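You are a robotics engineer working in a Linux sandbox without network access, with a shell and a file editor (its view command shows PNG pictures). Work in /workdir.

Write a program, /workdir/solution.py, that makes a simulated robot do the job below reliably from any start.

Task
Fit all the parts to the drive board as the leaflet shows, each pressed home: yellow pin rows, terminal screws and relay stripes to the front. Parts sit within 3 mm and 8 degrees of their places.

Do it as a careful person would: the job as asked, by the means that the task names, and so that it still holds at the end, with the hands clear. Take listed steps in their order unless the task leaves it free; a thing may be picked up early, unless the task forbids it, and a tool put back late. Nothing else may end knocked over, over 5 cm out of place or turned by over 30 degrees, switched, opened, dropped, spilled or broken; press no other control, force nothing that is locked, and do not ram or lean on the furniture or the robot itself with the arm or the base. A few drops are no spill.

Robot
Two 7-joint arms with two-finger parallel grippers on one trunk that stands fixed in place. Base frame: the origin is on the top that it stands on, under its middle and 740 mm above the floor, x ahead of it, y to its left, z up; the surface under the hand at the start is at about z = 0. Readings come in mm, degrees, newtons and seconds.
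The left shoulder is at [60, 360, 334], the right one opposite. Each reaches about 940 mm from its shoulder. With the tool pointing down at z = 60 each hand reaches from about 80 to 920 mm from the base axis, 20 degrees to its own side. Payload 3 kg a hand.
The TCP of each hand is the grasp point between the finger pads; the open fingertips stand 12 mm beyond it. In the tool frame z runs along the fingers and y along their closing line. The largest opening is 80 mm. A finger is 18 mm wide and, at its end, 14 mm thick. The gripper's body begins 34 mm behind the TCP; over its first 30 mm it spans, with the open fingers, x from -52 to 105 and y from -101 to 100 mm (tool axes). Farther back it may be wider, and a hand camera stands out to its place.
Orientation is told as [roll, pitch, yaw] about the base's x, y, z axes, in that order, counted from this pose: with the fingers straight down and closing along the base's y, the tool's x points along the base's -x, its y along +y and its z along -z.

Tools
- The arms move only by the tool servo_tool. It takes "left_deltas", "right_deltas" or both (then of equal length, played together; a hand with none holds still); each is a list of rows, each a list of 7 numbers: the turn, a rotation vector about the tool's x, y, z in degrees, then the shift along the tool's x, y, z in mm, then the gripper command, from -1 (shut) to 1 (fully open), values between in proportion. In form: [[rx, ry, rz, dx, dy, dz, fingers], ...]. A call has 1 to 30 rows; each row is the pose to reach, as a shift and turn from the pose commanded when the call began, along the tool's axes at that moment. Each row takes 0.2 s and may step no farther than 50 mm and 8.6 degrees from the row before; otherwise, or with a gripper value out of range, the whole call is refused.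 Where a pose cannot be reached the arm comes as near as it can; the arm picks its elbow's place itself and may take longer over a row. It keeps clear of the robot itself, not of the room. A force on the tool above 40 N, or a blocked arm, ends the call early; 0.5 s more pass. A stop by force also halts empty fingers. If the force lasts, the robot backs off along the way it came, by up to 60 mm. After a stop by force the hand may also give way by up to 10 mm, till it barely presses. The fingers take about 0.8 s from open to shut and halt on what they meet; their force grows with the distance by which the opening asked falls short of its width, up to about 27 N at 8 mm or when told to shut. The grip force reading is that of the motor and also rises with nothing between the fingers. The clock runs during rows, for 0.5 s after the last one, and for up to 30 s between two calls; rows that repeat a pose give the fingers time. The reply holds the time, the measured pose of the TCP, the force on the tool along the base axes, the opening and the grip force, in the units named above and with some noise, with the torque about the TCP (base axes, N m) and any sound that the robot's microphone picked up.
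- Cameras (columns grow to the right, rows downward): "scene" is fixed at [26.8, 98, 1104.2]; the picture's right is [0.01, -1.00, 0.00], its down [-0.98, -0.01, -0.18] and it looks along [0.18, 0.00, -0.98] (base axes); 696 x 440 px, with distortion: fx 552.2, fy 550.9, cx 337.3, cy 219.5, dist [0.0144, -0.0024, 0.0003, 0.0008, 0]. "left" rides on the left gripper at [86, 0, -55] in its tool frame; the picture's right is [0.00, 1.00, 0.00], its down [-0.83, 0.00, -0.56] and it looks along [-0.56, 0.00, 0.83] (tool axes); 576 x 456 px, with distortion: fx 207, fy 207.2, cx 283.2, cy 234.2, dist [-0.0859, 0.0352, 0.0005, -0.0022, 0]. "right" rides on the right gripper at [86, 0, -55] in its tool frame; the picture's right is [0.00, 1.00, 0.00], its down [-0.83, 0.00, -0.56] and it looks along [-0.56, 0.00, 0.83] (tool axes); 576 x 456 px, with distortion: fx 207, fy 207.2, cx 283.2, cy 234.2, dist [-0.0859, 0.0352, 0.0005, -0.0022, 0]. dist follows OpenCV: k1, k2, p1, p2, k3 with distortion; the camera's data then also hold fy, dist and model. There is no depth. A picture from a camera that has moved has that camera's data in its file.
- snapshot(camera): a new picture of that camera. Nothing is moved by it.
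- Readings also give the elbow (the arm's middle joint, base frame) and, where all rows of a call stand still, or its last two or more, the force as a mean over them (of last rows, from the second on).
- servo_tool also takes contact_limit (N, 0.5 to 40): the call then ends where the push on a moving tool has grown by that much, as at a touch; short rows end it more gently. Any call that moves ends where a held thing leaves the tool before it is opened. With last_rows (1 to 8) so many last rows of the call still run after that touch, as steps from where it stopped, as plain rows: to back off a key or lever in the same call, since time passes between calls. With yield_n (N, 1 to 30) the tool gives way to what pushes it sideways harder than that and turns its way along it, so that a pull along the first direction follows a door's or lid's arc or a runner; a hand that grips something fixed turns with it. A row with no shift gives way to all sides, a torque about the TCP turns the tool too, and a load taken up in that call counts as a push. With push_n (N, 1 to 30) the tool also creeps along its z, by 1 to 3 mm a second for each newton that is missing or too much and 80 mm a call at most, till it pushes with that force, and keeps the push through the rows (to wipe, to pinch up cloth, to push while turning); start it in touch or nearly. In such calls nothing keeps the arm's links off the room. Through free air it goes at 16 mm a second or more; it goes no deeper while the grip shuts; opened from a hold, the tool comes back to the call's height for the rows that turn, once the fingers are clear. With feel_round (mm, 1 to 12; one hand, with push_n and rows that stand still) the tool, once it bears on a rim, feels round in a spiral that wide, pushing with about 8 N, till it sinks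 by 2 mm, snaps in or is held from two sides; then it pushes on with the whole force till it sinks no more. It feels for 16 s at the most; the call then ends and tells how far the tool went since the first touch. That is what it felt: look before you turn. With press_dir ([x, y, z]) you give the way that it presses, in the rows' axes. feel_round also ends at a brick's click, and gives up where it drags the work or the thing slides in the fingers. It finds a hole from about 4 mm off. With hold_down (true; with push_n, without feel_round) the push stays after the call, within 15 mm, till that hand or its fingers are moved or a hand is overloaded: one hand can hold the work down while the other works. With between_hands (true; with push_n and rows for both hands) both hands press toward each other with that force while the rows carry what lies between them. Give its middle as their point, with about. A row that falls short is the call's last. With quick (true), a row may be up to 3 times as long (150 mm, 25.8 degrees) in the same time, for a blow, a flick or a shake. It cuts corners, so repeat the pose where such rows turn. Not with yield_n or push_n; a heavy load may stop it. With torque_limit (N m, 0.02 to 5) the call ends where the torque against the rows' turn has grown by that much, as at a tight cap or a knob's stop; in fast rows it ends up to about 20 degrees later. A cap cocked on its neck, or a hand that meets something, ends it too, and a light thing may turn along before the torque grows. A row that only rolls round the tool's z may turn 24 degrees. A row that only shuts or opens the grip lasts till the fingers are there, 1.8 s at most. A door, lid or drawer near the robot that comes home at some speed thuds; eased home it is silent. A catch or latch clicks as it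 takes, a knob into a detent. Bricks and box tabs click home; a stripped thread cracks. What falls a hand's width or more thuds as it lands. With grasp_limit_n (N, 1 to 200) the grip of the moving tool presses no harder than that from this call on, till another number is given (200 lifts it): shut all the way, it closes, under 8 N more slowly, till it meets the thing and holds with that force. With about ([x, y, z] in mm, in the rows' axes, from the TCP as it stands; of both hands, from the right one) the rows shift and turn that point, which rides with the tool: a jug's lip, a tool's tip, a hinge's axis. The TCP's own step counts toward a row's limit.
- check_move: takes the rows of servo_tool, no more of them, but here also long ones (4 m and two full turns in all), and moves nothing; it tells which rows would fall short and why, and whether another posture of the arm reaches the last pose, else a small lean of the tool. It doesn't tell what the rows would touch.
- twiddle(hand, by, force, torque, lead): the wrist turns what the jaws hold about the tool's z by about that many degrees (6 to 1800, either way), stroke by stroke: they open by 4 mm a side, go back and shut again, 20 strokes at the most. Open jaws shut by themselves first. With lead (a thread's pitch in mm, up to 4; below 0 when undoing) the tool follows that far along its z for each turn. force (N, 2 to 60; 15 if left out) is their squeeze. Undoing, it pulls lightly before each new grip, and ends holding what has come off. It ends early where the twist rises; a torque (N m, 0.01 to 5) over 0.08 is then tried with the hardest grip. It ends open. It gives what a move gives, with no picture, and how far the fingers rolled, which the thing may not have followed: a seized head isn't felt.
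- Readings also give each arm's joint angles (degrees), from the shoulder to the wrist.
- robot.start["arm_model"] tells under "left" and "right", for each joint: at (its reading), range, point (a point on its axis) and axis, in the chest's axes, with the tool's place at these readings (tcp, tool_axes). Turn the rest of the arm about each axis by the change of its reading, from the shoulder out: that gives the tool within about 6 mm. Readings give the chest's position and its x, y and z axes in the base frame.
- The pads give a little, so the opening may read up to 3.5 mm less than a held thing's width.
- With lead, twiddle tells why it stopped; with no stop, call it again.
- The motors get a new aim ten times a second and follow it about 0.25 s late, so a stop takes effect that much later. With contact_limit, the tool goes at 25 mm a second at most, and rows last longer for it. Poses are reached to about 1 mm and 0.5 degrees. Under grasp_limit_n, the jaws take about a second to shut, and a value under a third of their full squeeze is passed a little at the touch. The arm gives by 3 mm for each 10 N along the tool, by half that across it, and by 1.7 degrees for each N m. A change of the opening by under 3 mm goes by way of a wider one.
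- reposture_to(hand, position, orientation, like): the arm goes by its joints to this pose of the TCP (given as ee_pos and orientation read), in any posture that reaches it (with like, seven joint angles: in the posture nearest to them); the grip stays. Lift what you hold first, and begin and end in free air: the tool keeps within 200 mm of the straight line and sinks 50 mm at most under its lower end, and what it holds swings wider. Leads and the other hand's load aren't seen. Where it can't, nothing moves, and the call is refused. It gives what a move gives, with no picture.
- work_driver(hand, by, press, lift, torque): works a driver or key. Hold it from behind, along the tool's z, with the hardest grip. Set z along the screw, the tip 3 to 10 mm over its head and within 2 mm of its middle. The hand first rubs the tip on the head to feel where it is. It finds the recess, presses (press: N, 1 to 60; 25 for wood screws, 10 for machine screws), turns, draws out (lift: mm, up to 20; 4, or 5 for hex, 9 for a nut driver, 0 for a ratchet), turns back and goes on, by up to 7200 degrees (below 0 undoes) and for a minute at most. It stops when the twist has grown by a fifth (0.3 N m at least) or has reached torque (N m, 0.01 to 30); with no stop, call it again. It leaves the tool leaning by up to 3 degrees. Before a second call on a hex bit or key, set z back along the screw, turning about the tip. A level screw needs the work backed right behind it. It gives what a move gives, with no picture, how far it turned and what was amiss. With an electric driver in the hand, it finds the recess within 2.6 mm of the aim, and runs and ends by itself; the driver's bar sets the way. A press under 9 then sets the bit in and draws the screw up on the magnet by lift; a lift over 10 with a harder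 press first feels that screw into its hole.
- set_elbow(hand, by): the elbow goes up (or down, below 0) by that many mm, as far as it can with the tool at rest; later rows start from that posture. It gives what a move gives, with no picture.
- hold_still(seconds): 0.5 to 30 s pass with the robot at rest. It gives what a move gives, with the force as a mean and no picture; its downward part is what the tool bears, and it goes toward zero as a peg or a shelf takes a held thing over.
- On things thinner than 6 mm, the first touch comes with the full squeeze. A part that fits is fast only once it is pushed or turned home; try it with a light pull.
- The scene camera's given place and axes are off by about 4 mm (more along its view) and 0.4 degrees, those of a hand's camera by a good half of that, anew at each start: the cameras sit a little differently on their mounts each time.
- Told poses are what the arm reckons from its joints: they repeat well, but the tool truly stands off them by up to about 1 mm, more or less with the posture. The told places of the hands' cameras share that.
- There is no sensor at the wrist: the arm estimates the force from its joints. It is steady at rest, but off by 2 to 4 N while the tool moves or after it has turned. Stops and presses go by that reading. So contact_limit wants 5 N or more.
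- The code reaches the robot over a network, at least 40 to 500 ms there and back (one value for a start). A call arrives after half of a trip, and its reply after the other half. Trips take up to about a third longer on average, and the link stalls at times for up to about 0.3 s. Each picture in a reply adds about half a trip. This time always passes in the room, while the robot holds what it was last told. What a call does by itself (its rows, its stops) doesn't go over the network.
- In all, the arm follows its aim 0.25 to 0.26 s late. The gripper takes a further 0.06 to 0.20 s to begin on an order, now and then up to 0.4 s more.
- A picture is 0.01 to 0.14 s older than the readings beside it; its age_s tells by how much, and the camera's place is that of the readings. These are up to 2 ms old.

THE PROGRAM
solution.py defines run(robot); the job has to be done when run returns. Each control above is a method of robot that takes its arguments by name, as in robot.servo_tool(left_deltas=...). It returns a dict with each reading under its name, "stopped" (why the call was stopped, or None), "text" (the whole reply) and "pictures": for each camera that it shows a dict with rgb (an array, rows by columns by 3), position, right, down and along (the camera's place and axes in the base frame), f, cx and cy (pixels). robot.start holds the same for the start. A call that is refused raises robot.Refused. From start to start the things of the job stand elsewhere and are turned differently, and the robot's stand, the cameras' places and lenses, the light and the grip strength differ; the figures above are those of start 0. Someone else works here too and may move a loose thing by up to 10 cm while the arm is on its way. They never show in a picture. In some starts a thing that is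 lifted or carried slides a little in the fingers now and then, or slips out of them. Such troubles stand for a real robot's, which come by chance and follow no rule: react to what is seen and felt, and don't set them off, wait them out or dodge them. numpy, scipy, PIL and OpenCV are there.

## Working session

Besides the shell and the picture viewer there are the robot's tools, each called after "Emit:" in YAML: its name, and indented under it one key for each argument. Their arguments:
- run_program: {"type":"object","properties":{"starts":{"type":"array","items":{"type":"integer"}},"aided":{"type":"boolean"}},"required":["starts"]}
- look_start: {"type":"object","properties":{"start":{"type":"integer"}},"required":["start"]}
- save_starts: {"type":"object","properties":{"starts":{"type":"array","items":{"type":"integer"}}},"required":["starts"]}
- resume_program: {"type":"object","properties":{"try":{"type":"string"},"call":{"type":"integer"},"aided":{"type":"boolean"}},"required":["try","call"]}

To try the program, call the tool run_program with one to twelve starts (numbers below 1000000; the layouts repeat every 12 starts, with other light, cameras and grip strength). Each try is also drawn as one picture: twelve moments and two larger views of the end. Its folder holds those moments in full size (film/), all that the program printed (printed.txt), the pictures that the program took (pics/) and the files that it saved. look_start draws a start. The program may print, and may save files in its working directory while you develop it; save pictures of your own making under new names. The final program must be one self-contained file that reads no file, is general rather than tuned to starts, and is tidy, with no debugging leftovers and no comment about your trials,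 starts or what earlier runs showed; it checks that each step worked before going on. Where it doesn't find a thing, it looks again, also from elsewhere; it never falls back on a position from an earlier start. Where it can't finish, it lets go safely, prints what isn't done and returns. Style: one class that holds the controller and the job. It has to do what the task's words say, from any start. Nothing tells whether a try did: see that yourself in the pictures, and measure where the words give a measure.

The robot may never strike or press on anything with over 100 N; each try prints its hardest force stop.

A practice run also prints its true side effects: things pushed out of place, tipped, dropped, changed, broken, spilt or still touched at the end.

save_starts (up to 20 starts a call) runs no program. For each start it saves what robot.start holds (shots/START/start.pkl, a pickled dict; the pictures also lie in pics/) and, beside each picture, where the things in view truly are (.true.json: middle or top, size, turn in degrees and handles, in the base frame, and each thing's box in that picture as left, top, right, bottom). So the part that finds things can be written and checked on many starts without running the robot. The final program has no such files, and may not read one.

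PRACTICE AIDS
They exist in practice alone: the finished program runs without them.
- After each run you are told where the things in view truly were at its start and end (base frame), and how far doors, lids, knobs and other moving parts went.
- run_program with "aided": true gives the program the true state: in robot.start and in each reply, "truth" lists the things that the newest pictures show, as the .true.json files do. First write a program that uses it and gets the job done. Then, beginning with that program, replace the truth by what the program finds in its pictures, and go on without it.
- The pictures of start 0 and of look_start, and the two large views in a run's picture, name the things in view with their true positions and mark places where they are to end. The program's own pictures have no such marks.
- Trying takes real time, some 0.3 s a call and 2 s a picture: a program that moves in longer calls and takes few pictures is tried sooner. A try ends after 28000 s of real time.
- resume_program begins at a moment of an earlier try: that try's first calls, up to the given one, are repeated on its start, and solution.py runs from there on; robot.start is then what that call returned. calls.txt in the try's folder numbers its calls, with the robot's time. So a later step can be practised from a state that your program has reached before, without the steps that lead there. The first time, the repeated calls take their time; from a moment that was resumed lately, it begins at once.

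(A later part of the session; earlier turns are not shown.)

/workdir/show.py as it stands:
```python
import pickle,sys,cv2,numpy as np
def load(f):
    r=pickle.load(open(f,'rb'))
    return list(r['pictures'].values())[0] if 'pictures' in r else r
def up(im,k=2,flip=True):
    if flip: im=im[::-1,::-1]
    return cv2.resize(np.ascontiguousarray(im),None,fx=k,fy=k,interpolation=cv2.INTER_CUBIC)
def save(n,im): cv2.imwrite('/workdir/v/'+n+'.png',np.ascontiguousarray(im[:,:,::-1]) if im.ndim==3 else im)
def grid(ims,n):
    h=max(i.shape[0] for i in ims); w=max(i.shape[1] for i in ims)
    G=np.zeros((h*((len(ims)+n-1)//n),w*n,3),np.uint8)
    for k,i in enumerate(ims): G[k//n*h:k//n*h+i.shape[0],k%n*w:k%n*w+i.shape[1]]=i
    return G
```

View /workdir/v/a.png

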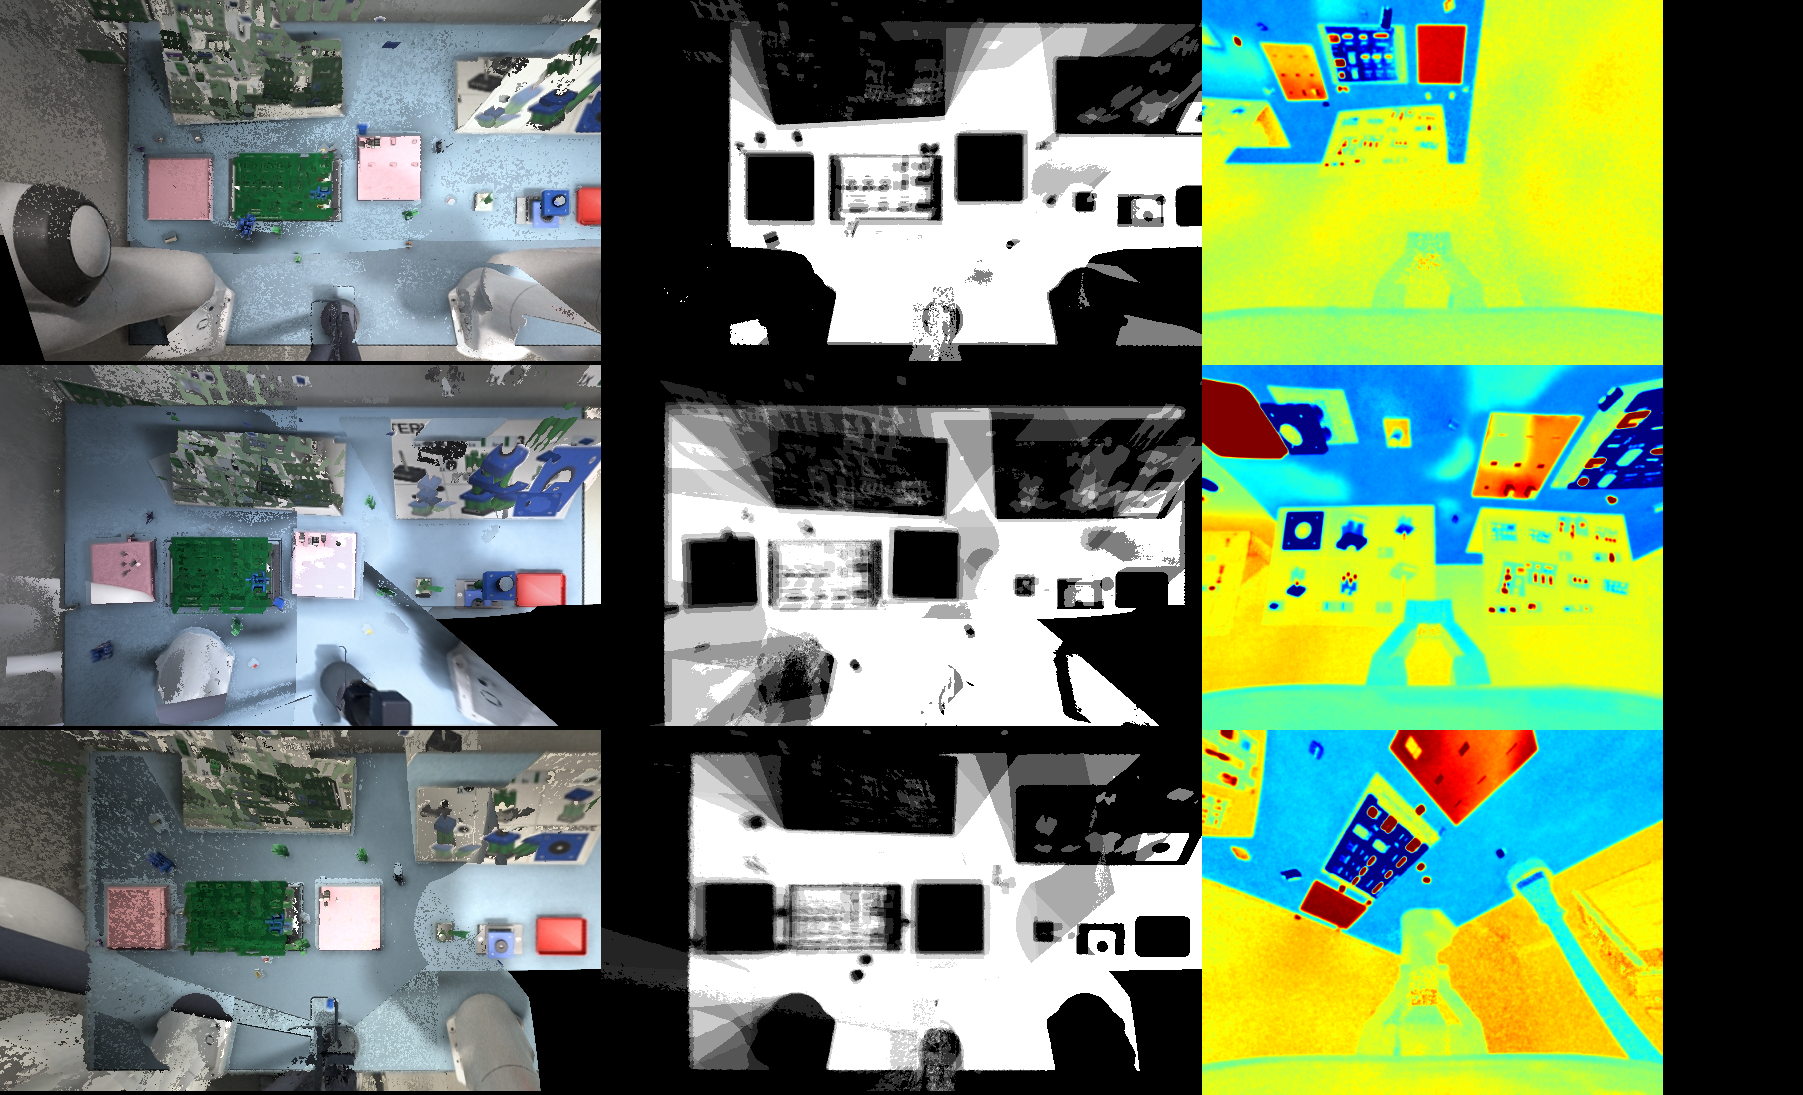

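```bash
cd /workdir && ls && wc -l src/*.py motion0.py dev.py
```

```text
ba.py
core.py
dev.py
e1.py
e2.py
e3.py
e4.py
e5.py
fits.pkl
kin.py
mk.sh
motion0.py
pics
reach.py
runs
shots
show.py
solution.py
src
start0
t1.py
t2.py
t3.py
t4.py
t5.py
top.txt
tr.py
v
  280 src/a_geometry.py
   75 src/b_camera.py
   72 src/c_board.py
  100 src/d_parts.py
  214 src/e_vision.py
  127 motion0.py
   65 dev.py
  933 total
```

```bash
cd /workdir && cat src/a_geometry.py src/b_camera.py
```

```text
"""Fits the modules, fuses, terminal plugs and relays to the drive board.

Lengths are in mm and angles in degrees. A pose is a 4 x 4 matrix. A set of
boxes is a pair of arrays: their poses and their half sizes.
"""
import functools
import itertools
from types import SimpleNamespace as Record

import cv2
import numpy as np
from PIL import Image, ImageDraw, ImageFont
from scipy import ndimage
from scipy.optimize import least_squares
from scipy.spatial import ConvexHull
from scipy.spatial.transform import Rotation

# ---------------------------------------------------------------- geometry

X, Y, Z = np.eye(3)
CORNERS = np.array(list(itertools.product((-1., 1.), repeat=3)))


def shift(x, y=None, z=None):
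    pose = np.eye(4)
    pose[:3, 3] = x if y is None else (x, y, z)
    return pose


def turn(axis, degrees=1.):
    """A turn about an axis; the axis alone is taken as a rotation vector."""
    pose = np.eye(4)
    pose[:3, :3] = cv2.Rodrigues(np.radians(np.asarray(axis, float) * degrees))[0]
    return pose


def nudge(step):
    """The pose of a rotation vector and a shift, in that order."""
    return shift(step[3:6]) @ turn(step[:3])


def inverse(pose):
    return np.linalg.inv(pose)


def carry(pose, points):
    """Points given in the pose's frame, told in the outer frame."""
    return np.asarray(points, float) @ pose[:3, :3].T + pose[:3, 3]


def rotation_vector(pose):
    return Rotation.from_matrix(pose[:3, :3]).as_rotvec(degrees=True)


def difference(a, b):
    """The distance and the angle between two poses."""
    cosine = ((a[:3, :3] * b[:3, :3]).sum() - 1) / 2
    return np.linalg.norm(a[:3, 3] - b[:3, 3]), np.degrees(np.arccos(np.clip(cosine, -1, 1)))


def between(poses, length=12., angle=5.):
    """Poses in even steps along straight lines from the first of the given ones to the last."""
    steps = []
    for a, b in zip(poses, poses[1:]):
        move = inverse(a) @ b
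        count = int(max(np.divide(difference(a, b), (length, angle)))) + 1
        whole = np.r_[rotation_vector(move), move[:3, 3]]
        steps += [a @ nudge(whole * (k + 1) / count) for k in range(count)]
    return np.array(steps)


def unit(vector):
    return vector / np.maximum(np.linalg.norm(vector, axis=-1, keepdims=True), 1e-9)


def dot(a, b):
    return (a * b).sum(-1)


def boxes_of(spans, pose=np.eye(4)):
    """Boxes from rows of (x0, x1, y0, y1, z0, z1) in the pose's frame."""
    spans = np.array(spans, float).reshape(-1, 3, 2)
    poses = np.tile(pose, (len(spans), 1, 1))
    poses[:, :3, 3] = carry(pose, spans.mean(2))
    return poses, np.abs(spans[:, :, 1] - spans[:, :, 0]) / 2


def joined(*box_sets):
    return tuple(np.concatenate(arrays) for arrays in zip(*box_sets))


def box_gap(poses, halves, fixed, cap):
    """For each of N places of B moving boxes, the least gap to the fixed boxes (cap at most)."""
    fixed_poses, fixed_halves = fixed
    gaps = np.full(len(poses), float(cap))
    near = sphere_gaps(poses[..., :3, 3], np.linalg.norm(halves, axis=-1), fixed) < cap
    n, b, m = np.nonzero(near)
    if not len(n):
        return gaps
    to_fixed = fixed_poses[m, :3, :3].transpose(0, 2, 1)
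    axes = to_fixed @ poses[n, b, :3, :3]
    offset = np.einsum('kij,kj->ki', to_fixed, poses[n, b, :3, 3] - fixed_poses[m, :3, 3])
    mine, other = np.broadcast_to(halves, poses.shape[:2] + (3,))[n, b], fixed_halves[m]
    size = np.abs(axes)
    gap = (np.abs(offset) - other - np.einsum('kij,kj->ki', size, mine)).max(1)
    n, axes, offset, mine, other, size, gap = (
        a[gap < cap] for a in (n, axes, offset, mine, other, size, gap))
    along_mine = np.abs(np.einsum('kij,ki->kj', axes, offset)) - mine - np.einsum('kij,ki->kj', size, other)
    gap = np.maximum(gap, along_mine.max(1, initial=-np.inf))
    u, v = [1, 2, 0], [2, 0, 1]
    for i in range(3):
        across = (np.abs(offset[:, [v[i]]] * axes[:, u[i]] - offset[:, [u[i]]] * axes[:, v[i]])
                  - other[:, [u[i]]] * size[:, v[i]] - other[:, [v[i]]] * size[:, u[i]]
                  - mine[:, u] * size[:, i, v] - mine[:, v] * size[:, i, u])
        length = np.sqrt(np.maximum(1 - axes[:, i] ** 2, 1e-9))
        gap = np.maximum(gap, np.where(length > 1e-2, across / length, -np.inf).max(1, initial=-np.inf))
    np.minimum.at(gaps, n, gap)
    return gaps


def sphere_gaps(centres, radii, fixed):
    """The gap of every sphere to every fixed box, along a new last axis."""
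    poses, halves = fixed
    squares = 0.
    for i in range(3):
        axis = poses[:, :3, i]
        beyond = np.abs(centres @ axis.T - dot(axis, poses[:, :3, 3])) - halves[:, i]
        squares = squares + np.maximum(beyond, 0) ** 2
    return np.sqrt(squares) - np.asarray(radii)[..., None]


# ---------------------------------------------------------------- the robot's shape

HANDS = ('left', 'right')
DOWN = np.diag([-1., 1., -1., 1.])
MIRROR = {'left': np.diag([1., -1., 1., 1.]), 'right': np.eye(4)}
SHOULDER = np.array([60., -360., 334.])  # of the right arm; the left arm is its mirror image
LINKS = ((0, 0, 0), (0, 0, -90), (0, 316, 90), (82.5, 0, 90), (-82.5, 384, -90), (0, 0, 90), (88, 0, 90))
TOOL_LENGTH = 207.
LINK_STEPS = np.array([shift(a, 0, 0) @ turn(X, twist) @ shift(0, 0, d) for a, d, twist in LINKS])
TOOL_STEP = shift(0, 0, TOOL_LENGTH) @ turn(Z, 180)
JOINT_SIGN = np.array([1., 1., 1., -1., 1., -1., 1.])
JOINT_ZERO = np.array([0., 0., 0., 0., 0., 180., 0.])
JOINT_LOW = np.array([-164., -99., -164., 6., -164., -33., -209.])
JOINT_HIGH = np.array([164., 99., 164., 174., 164., 179., 119.])
ARM_SPHERES = np.array([  # link, centre, radius
    (0, 0, 0, -300, 74), (0, 0, 0, -240, 64), (0, 0, 0, -180, 59), (0, 0, 0, -130, 59), (0, 0, -30, -75, 58),
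    (0, 0, -75, 0, 62), (0, 0, -25, 0, 59),
    (1, 0, 0, 25, 59), (1, 0, 0, 75, 62), (1, 0, -75, 30, 58), (1, 0, -130, 0, 59), (1, 0, -175, 0, 59),
    (2, 0, 0, -100, 59), (2, 0, 0, -60, 57), (2, 42, 28, -30, 57), (2, 82, 64, 0, 61), (2, 82, 20, 0, 59),
    (3, 0, 0, 20, 59), (3, 0, 0, 64, 61), (3, -42, 30, 28, 57), (3, -82, 60, 0, 57), (3, -82, 100, 0, 59),
    (4, 0, 0, -235, 59), (4, 0, 20, -195, 54), (4, 0, 55, -150, 46), (4, 0, 72, -105, 44), (4, 0, 80, -60, 46),
    (4, 0, 80, 0, 56), (4, 0, 45, 0, 52),
    (5, 0, 0, 0, 52), (5, 45, 10, 0, 52), (5, 88, 40, 0, 53), (5, 88, -12, 0, 52), (6, 0, 0, 62, 48)], float)
SPHERE_LINK = ARM_SPHERES[:, 0].astype(int)
SPHERE_RADIUS = ARM_SPHERES[:, 4]
FINGER_END = 12.
CAMERA = np.array([[0, -.827, -.562, 85.7], [1, 0, 0, 0], [0, -.562, .827, -54.6], [0, 0, 0, 1]])
HAND_BODY = joined(
    boxes_of([(-18, 18, -97, 97, -50, -34), (-25, 25, -101, 101, -60, -41), (-32, 32, -104, 104, -100, -56),
              (-52, -20, -16, 16, -75, -43), (-27, 27, -104, 104, -138, -100), (-43, 43, -43, 43, -150, -97)]),
    boxes_of([(-12, 12, -12, 12, -25, 0)], CAMERA),
    boxes_of([(-36, 36, -6, 6, -6, 6)], shift(60, 0, -82) @ turn(Y, -26)))
FIXED_PARTS = joined(  # the arms' feet and the scene camera's stand
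    boxes_of([(-95, 45, side - 96, side + 96, 0, 40) for side in (360, -360)]),
    boxes_of([(-80, 60, side - 68, side + 68, 0, 140) for side in (360, -360)]))


def link_poses(joints):
    """The poses of the right arm's seven links and its tool, for N postures."""
    angles = np.radians(np.atleast_2d(joints) * JOINT_SIGN + JOINT_ZERO)
    turns = np.tile(np.eye(4), angles.shape + (1, 1))
    turns[..., 0, 0] = turns[..., 1, 1] = np.cos(angles)
    turns[..., 1, 0], turns[..., 0, 1] = np.sin(angles), -np.sin(angles)
    steps = [*(LINK_STEPS @ turns).swapaxes(0, 1), TOOL_STEP]
    return np.stack(list(itertools.accumulate(steps, np.matmul, initial=shift(SHOULDER)))[1:], 1)


def arm_shape(hand, joints):
    """The tool's pose and the centres of the arm's spheres, for N postures."""
    poses, mirror = link_poses(joints), MIRROR[hand]
    links = poses[:, SPHERE_LINK]
    centres = np.einsum('nsij,sj->nsi', links[..., :3, :3], ARM_SPHERES[:, 1:4]) + links[..., :3, 3]
    return mirror @ poses[:, 7] @ mirror, centres * mirror.diagonal()[:3]


def postures(hand, tool, last_joint=None, margin=1.):
    """All postures that reach the tool's pose, for a range of angles of the last joint."""
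    tool = MIRROR[hand] @ tool @ MIRROR[hand]
    if last_joint is None:
        last_joint = np.arange(JOINT_LOW[6] + 2, JOINT_HIGH[6], 3.)
    t7 = np.radians(last_joint)
    x6 = np.sin(t7)[:, None] * tool[:3, 1] - np.cos(t7)[:, None] * tool[:3, 0]
    y6 = -tool[:3, 2]
    reach = SHOULDER - (tool[:3, 3] + TOOL_LENGTH * y6 - LINKS[6][0] * x6)
    upper, lower, crank = LINKS[2][1], LINKS[4][1], LINKS[3][0]
    l1, l2 = np.hypot(upper, crank), np.hypot(lower, crank)
    found = []
    with np.errstate(invalid='ignore'):
        t4 = (np.arctan2(upper, crank) + np.arctan2(lower, crank) - 2 * np.pi
              + np.arccos((l1 * l1 + l2 * l2 - dot(reach, reach)) / (2 * l1 * l2)))
        c4, s4 = np.cos(t4)[:, None], np.sin(t4)[:, None]
        across, along = crank - crank * c4 - upper * s4, crank * s4 - upper * c4 - lower
        a, b = dot(reach, x6), reach @ y6
        for wrist in (1, -1):
            t6 = np.arctan2(a, b) + wrist * np.arccos(along[:, 0] / np.hypot(a, b))
            c6, s6 = np.cos(t6)[:, None], np.sin(t6)[:, None]
            z5, x5 = s6 * x6 + c6 * y6, c6 * x6 - s6 * y6
            x4 = unit((reach - along * z5) / across)
            t5 = np.arctan2(-dot(x5, np.cross(x4, z5)), dot(x5, x4))
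            x3, z3 = c4 * x4 - s4 * z5, s4 * x4 + c4 * z5
            t1, t2 = np.arctan2(z3[:, 1], z3[:, 0]), np.arccos(z3[:, 2])
            z2 = np.stack([-np.sin(t1), np.cos(t1), 0 * t1], 1)
            t3 = np.arctan2(dot(x3, z2), dot(x3, np.cross(z2, z3)))
            found += [np.stack([t1, t2, t3, t4, t5, t6, t7], 1),
                      np.stack([t1 + np.pi, -t2, t3 + np.pi, t4, t5, t6, t7], 1)]
    joints = (np.degrees(np.concatenate(found)) - JOINT_ZERO) * JOINT_SIGN
    joints = (joints[np.isfinite(joints).all(1)] - JOINT_LOW) % 360 + JOINT_LOW
    return joints[joint_room(joints).min(1) >= margin]


def followed(hand, joints, tools):
    """How N postures change as the tool passes through some poses, and whether each keeps up with it."""
    track, keeps_up = [], np.ones(len(joints), bool)
    for tool in MIRROR[hand] @ tools @ MIRROR[hand]:
        for _ in range(3):
            poses = link_poses(joints)
            axes, at = poses[:, :7, :3, 2], poses[:, 7, :3]
            miss = np.c_[tool[:3, 3] - at[..., 3], 100 * np.cross(at[..., :3], tool[:3, :3], axis=-2).sum(-1)]
            rates = np.concatenate([np.cross(axes, at[:, None, :, 3] - poses[:, :7, :3, 3]), 200 * axes], -1)
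            free = rates * np.clip(joint_room(joints) / 6, .01, 1)[..., None]
            step = free @ np.linalg.solve(rates.swapaxes(1, 2) @ free + np.eye(6), miss[..., None])
            joints = np.clip(joints + np.clip(np.degrees(step[..., 0]), -9, 9), JOINT_LOW, JOINT_HIGH)
        keeps_up &= np.abs(miss).max(1) < 1
        track.append(joints)
    return np.stack(track, 1), keeps_up


def joint_room(joints):
    return np.minimum(joints - JOINT_LOW, JOINT_HIGH - joints)


@functools.cache
def finger_boxes(opening):
    """The boxes of both fingers in the tool's frame."""
    sides = [turn(Z, angle) @ shift(0, opening / 2, 0) for angle in (0, 180)]
    return joined(*[boxes_of([(-9, 9, 0, 14, -8, FINGER_END)], side) for side in sides],
                  *[boxes_of([(-9.5, 9.5, -11, 0, -46, -4)], side @ shift(0, 14, FINGER_END) @ turn(X, 19))
                    for side in sides])


def tool_gap(tools, boxes, fixed, cap=20.):
    """For N poses of the tool, the least gap between boxes that ride on it and fixed ones."""
    return box_gap(tools[:, None] @ boxes[0], boxes[1], fixed, cap)


def hand_boxes(opening):
    return joined(HAND_BODY, finger_boxes(opening))


def hand_to_spheres(tools, boxes, centres, radii):
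    """For N poses of the tool, the least gap between boxes that ride on it and spheres."""
    in_tool = (centres - tools[:, None, :3, 3]) @ tools[:, :3, :3]
    return sphere_gaps(in_tool, radii, boxes).min((1, 2))


def spheres_gap(centres, radii, other_centres, other_radii):
    """For N places of some spheres, the least gap to other spheres."""
    squares = (dot(centres, centres)[..., None] + dot(other_centres, other_centres)[..., None, :]
               - 2 * centres @ other_centres.swapaxes(-1, -2))
    return (np.sqrt(np.abs(squares)) - radii[:, None] - other_radii).min((-1, -2))


def own_gap(tools, centres, boxes):
    """For N postures, the least gap between the hand or wrist and the same arm's lower links."""
    number = np.arange(len(SPHERE_LINK)) - np.argmax(SPHERE_LINK == 4)
    lower, wrist = SPHERE_LINK <= 1, number >= 3
    near = lower | ((number >= 0) & (number < 4))
    return np.minimum(spheres_gap(centres[:, lower], SPHERE_RADIUS[lower], centres[:, wrist], SPHERE_RADIUS[wrist]),
                      hand_to_spheres(tools, boxes, centres[:, near], SPHERE_RADIUS[near]))


# ---------------------------------------------------------------- cameras

def camera_pose(picture):
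    """The pose of a picture's camera as it is told."""
    pose = shift(np.array(picture['position'], float))
    u, _, vt = np.linalg.svd(np.column_stack([picture[axis] for axis in ('right', 'down', 'along')]))
    pose[:3, :3] = u @ vt
    return pose


def lens_of(picture):
    """The camera's lens, with the ray through each pixel."""
    height, width = picture['rgb'].shape[:2]
    focal = np.array([picture['f'], picture.get('fy', picture['f'])], float)
    middle = np.array([picture['cx'], picture['cy']], float)
    lens = Record(focal=focal, middle=middle, size=np.array([width, height]),
                  bend=np.array(picture.get('dist', np.zeros(5)), float))
    seen = (np.stack(np.meshgrid(np.arange(width), np.arange(height)), -1) - middle) / focal
    flat = seen.copy()
    for _ in range(8):
        flat += seen - bent(lens, flat)
    lens.rays = np.dstack([flat, np.ones((height, width))]).astype(np.float32)
    lens.field = np.abs(flat).max((0, 1))
    return lens


def bent(lens, flat):
    k1, k2, p1, p2, k3 = lens.bend
    x, y = flat[..., 0], flat[..., 1]
    r2 = x * x + y * y
    radial = 1 + r2 * (k1 + r2 * (k2 + r2 * k3))
    return np.stack([x * radial + 2 * p1 * x * y + p2 * (r2 + 2 * x * x),
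                     y * radial + p1 * (r2 + 2 * y * y) + 2 * p2 * x * y], -1)


def project(view, points):
    """The pixels of points of the base frame; what is out of view lands beyond the picture's rim."""
    local = (np.asarray(points, float) - view.pose[:3, 3]) @ view.pose[:3, :3]
    flat = local[..., :2] / np.maximum(local[..., 2:], 1e-3)
    flat = np.clip(flat, -1.5 * view.lens.field, 1.5 * view.lens.field)
    return bent(view.lens, flat) * view.lens.focal + view.lens.middle


def inside(view, pixels, rim=0):
    return ((pixels >= rim) & (pixels <= view.lens.size - 1 - rim)).all(-1)


def sample(image, pixels):
    """The image's values at a 2-D array of pixels; zero beyond its rim."""
    return cv2.remap(image, pixels.astype(np.float32), None, cv2.INTER_LINEAR)


def in_sight(view, pixels):
    """Whether the pixels show the room, rather than the camera's own hand."""
    return sample(view.clear, pixels) > 0


def clear_of_hand(lens, opening):
    """The part of a hand camera's picture that its own hand leaves clear."""
    camera = Record(pose=CAMERA, lens=lens)
    clear = np.ones(lens.rays.shape[:2], np.uint8)
    rays = lens.rays @ CAMERA[:3, :3].T
    clear[rays[..., 2] < -.42 * rays[..., 0]] = 0
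    for pose, half in zip(*finger_boxes(opening)):
        outline = project(camera, carry(pose, CORNERS * (half + 3.5))).astype(np.int32)
        cv2.fillConvexPoly(clear, cv2.convexHull(outline), 0)
    return clear


def plane(pose, half_width, half_height, step):
    """A grid of points about the pose's origin in its x-y plane, with y upward."""
    across, up = (np.arange(-int(half / step), int(half / step) + 1) * step for half in (half_width, half_height))
    return pose[:3, 3] + across[:, None] * pose[:3, 0] - up[:, None, None] * pose[:3, 1]
```

```bash
cd /workdir && cat src/c_board.py src/d_parts.py
```

```text
# ---------------------------------------------------------------- the drive board
# Its frame lies in the middle of its face, with x to the right and y to the back.

BOARD_HEIGHT = 21.5
BOARD_HALF = (112, 75)
LABELS = (  # the print on the board: text, x, y, width, height
    ('MOTOR A', -84.3, 43.5, 26.5, 4.1), ('MOTOR B', -44.6, 43.5, 26.3, 4.1), ('MOTOR C', -4.3, 43.5, 26.7, 4.1),
    ('DRIVER A', -84.05, -5.1, 27.8, 4.1), ('DRIVER B', -44.3, -5., 27.6, 4.1), ('DRIVER C', -4.1, -4.9, 27.6, 4.1),
    ('RELAY A', 42.1, 34.7, 24.7, 4.1), ('RELAY B', 41.9, -9.2, 24.4, 4.1), ('12 V IN', 89.5, 43.6, 19.1, 4.1),
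    ('10 A', 89.7, 6.95, 11.6, 4.1), ('15 A', 89.65, -24.95, 11.6, 4.1), ('20 A', 89.4, -56.9, 11.9, 4.1),
    ('PROCESSOR', -65.85, -59.6, 28.6, 3.2), ('GYRO', -8.2, -55.85, 17., 4.1), ('RADIO', 42.05, -57.1, 18., 4.1),
    ('BALL', -91.5, -69.35, 16., 4.6), ('ROBOT', -70.5, -69.3, 22., 4.6), ('DRIVE', -49., -69.25, 18.2, 4.6),
    ('BOARD', -26.6, -69.25, 22., 4.6), ('REV C', -2.65, -69.2, 18.5, 4.6))
PRINT_STEP = .33


@functools.cache
def print_of(text, width, height):
    """A label as it looks from above."""
    sheet = Image.new('L', (700, 120))
    ImageDraw.Draw(sheet).text((10, 10), text, 255, ImageFont.load_default(72), stroke_width=2)
    ink = np.array(sheet.crop(sheet.getbbox()), np.float32)
    size, rim = np.array(ink.shape[::-1]), 30
    grid = plane(np.eye(4), width / 2 + 1, height / 2 + 1, PRINT_STEP)[..., :2] / (width, -height)
    return sample(cv2.GaussianBlur(np.pad(ink, rim), None, 4), grid * size + (size - 1) / 2 + rim)


def peak_of(scores):
    """The best score of a map and its offset from the middle (rightward, upward), between the cells."""
    row, column = np.add(np.unravel_index(scores[1:-1, 1:-1].argmax(), np.subtract(scores.shape, 2)), 1)
    before, best, after = np.transpose([scores[row, column - 1:column + 2], scores[row - 1:row + 2, column]])
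    between = np.clip((before - after) / np.minimum(before - 2 * best + after, -1e-6) / 2, -1, 1)
    return best[0], ((column, row) + between - np.array(scores.shape[::-1]) // 2) * (1, -1)


def find_labels(view, board, reach):
    """The labels that a view shows near their places: their spots on the board and the rays to them."""
    found = []
    for text, x, y, width, height in LABELS:
        pixels = project(view, plane(board @ shift(x, y, 0), width / 2 + 1 + reach, height / 2 + 1 + reach, PRINT_STEP))
        patch = sample(view.rgb, pixels)[..., 0].astype(np.float32)
        score, offset = peak_of(cv2.matchTemplate(patch, print_of(text, width, height), cv2.TM_CCOEFF_NORMED))
        spot = board @ shift(*(x, y) + offset * PRINT_STEP, 0)
        if score > .62 and in_sight(view, project(view, plane(spot, width / 2 + 2, 4, 2))).all():
            found.append(((x, y, 0), sample(view.lens.rays, project(view, spot[:3, 3])[None, None])[0, 0]))
    return found


def calibrate(views, board, reach):
    """Corrects an arm's frame and its camera's mount so that its views agree on the board's print.

    Returns both and the number of labels that agree.
    """
    found = [(view.told, *label) for view in views for label in find_labels(view, board, reach)]
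    if not found:
        return frame, mount, 0
    told, spots, rays = (np.array(column) for column in zip(*found))
    doubt = np.array([.1, .1, 5, 30, 30, 2, .4, .4, .4, 3, 3, 3])

    def misses(x):
        cameras = nudge(x[:6]) @ inverse(board) @ told @ nudge(x[6:])
        local = np.einsum('nij,ni->nj', cameras[:, :3, :3], spots - cameras[:, :3, 3])
        return local[:, :2] - rays[:, :2] * local[:, 2:]

    x = np.zeros(12)
    for spread in (reach, reach / 2, 2., 1., .5, .5):
        weights = 1 / (1 + dot(misses(x), misses(x))[:, None] / spread ** 2)
        x = least_squares(lambda x: np.r_[(misses(x) * weights).ravel() / .4, x / doubt], x).x
    agreed = (np.linalg.norm(misses(x), axis=1) < .8).sum()
    return board @ nudge(x[:6]) @ inverse(board), nudge(x[6:]), agreed


# ---------------------------------------------------------------- the parts
# A part's frame lies in the middle of its lower end and is turned like the board's when it is fitted.
# Its looks are rows of (colour, x0, x1, y0, y1, z0, z1).

COLOURS = dict(
    blue=(20, 62, 155), purple=(95, 42, 135), beige=(205, 190, 170), red=(175, 22, 20), yellow=(215, 168, 28),
    orange=(215, 100, 30), green=(68, 165, 78), black=(35, 34, 34), silver=(200, 198, 195), gold=(200, 165, 105))
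PITCH = 2.54


def block(colour, x, y, length, width, z0, z1):
    return colour, x - length / 2, x + length / 2, y - width / 2, y + width / 2, z0, z1


def module(colour, length, rows, pins, *fittings):
    looks = [block(colour, 0, 0, length, rows + PITCH, 8.5, 10.1)]
    for strip, y in (('yellow', -rows / 2), ('black', rows / 2)):
        looks += [block(strip, 0, y, pins * PITCH, 2.3, *heights) for heights in ((6, 8.5), (10.1, 10.9))]
        looks += [block('gold', (pin - (pins - 1) / 2) * PITCH, y, .7, .7, 0, 6) for pin in range(pins)]
    return looks + [block(*fitting) for fitting in fittings]


def plug(colour, poles):
    looks = [block(colour, 0, 0, poles * 5 - .2, 12, 8, 20), block(colour, 0, -1, poles * 5 - 1.6, 5, 0, 8),
             block(colour, 0, 2.5, poles * 5 - 4.6, 2, 0, 8)]
    for x in (np.arange(poles) - (poles - 1) / 2) * 5:
        looks += [block('silver', x, -6.3, 3, .8, 13.2, 16), block('black', x, 1.35, 3, 4.3, 20, 20.05),
                  block('silver', x, 2.3, 2.6, 1.4, 20, 20.1)]
    return looks


def fuse(colour):
    return [block(colour, 0, 0, 18.5, 3.9, 6.5, 17.2), block(colour, 0, 0, 18.5, 5.3, 17.2, 18.7),
            block('silver', -4.6, 0, 5.2, .6, 0, 6.5), block('silver', 4.6, 0, 5.2, .6, 0, 6.5)]


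def relay():
    return [block('black', 0, 0, 15.2, 22.8, 9, 35), block('silver', 0, -8, 13.5, 4.8, 35, 35.1),
            block('silver', 0, 7.5, 6.3, .8, 0, 9), block('silver', 0, .5, 6.3, .8, 0, 9),
            block('gold', -4.5, -7, .8, 4.8, 0, 9), block('gold', 4.5, -7, .8, 4.8, 0, 9)]


LOOKS = {
    'blue processor module': module('blue', 45, 22.86, 16, ('black', 2, 0, 9, 9, 10.1, 11.5),
                                    ('silver', -19.4, 0, 7.4, 9, 10.1, 13), ('silver', -9, 3.9, 3.7, 3.4, 10.1, 11.3)),
    'purple gyro module': module('purple', 21, 15.24, 7, ('black', -4, 0, 4.1, 4.6, 10.1, 11)),
    'white radio module': module('beige', 30, 17.78, 10, ('silver', -5, 0, 16, 12.2, 10.1, 12.5)),
    'red driver module': module('red', 20.6, 12.7, 8, ('silver', -2, 0, 9, 9, 10.1, 12.7),
                                *[('silver', 2 * fin - 2, 0, 1, 9, 12.7, 22.3) for fin in range(-2, 3)],
                                ('silver', 7.2, 0, 2.7, 2.7, 10.1, 11.4)),
    'yellow blade fuse': fuse('yellow'), 'blue blade fuse': fuse('blue'), 'red blade fuse': fuse('red'),
    'orange terminal plug': plug('orange', 2), 'green terminal plug': plug('green', 3), 'black relay': relay()}


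def spread_directions(count):
    height = 1 - (2 * np.arange(count) + 1) / count
    angle = np.arange(count) * np.pi * (3 - np.sqrt(5))
    return np.column_stack([np.sqrt(1 - height ** 2) * f(angle) for f in (np.cos, np.sin)] + [height])


SIGHTS = spread_directions(150)


def ray_spans(origins, rays, low, high):
    """How far along each ray it enters the slabs of a box, by axis, and where it leaves the box."""
    inverted = 1 / np.where(rays == 0, 1e-9, rays)
    a, b = (low - origins) * inverted, (high - origins) * inverted
    return np.minimum(a, b), np.maximum(a, b).min(-1)


@functools.cache
def model_of(name):
    """A part's blocks, and spots on its surface with the area that each shows from every side."""
    looks = LOOKS[name]
    spans = np.array([row[1:] for row in looks], np.float32).reshape(-1, 3, 2)
    low, high = spans[..., 0], spans[..., 1]
    model = Record(name=name, low=low, high=high, middle=(low.min(0) + high.max(0)) / 2,
                   colours=np.array([list(COLOURS).index(row[0]) for row in looks]),
                   corners=(low + high)[:, None] / 2 + CORNERS * (high - low)[:, None] / 2)
    model.radius = np.linalg.norm(model.corners - model.middle, axis=-1).max()
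    spots = []
    for index, axis, side in itertools.product(range(len(looks)), range(3), (-1, 1)):
        size = high[index] - low[index]
        counts = np.where(np.arange(3) == axis, 1, np.ceil(size / (model.radius / 6.5))).astype(int)
        shares = (np.indices(counts).reshape(3, -1).T + .5) / counts
        shares[:, axis] = .5 + .51 * side
        area = size.prod() / size[axis] / len(shares)
        if np.median(size) > 1 and area > .5:
            spots += [(low[index] + share * size, side * area * np.eye(3)[axis], index) for share in shares]
    spots, normals, owners = (np.array(column) for column in zip(*spots))
    shown = np.maximum(SIGHTS @ normals.T, 0)
    for index in set(owners):
        enter, leave = ray_spans(spots, SIGHTS[:, None], low[index], high[index])
        shown[np.maximum(enter.max(-1), 0) < leave] = 0
    seen = shown.any(0)
    model.spots, model.shown = spots[seen].astype(np.float32), shown[:, seen].astype(np.float32)
    model.spot_colours = model.colours[owners[seen]]
    return model
```

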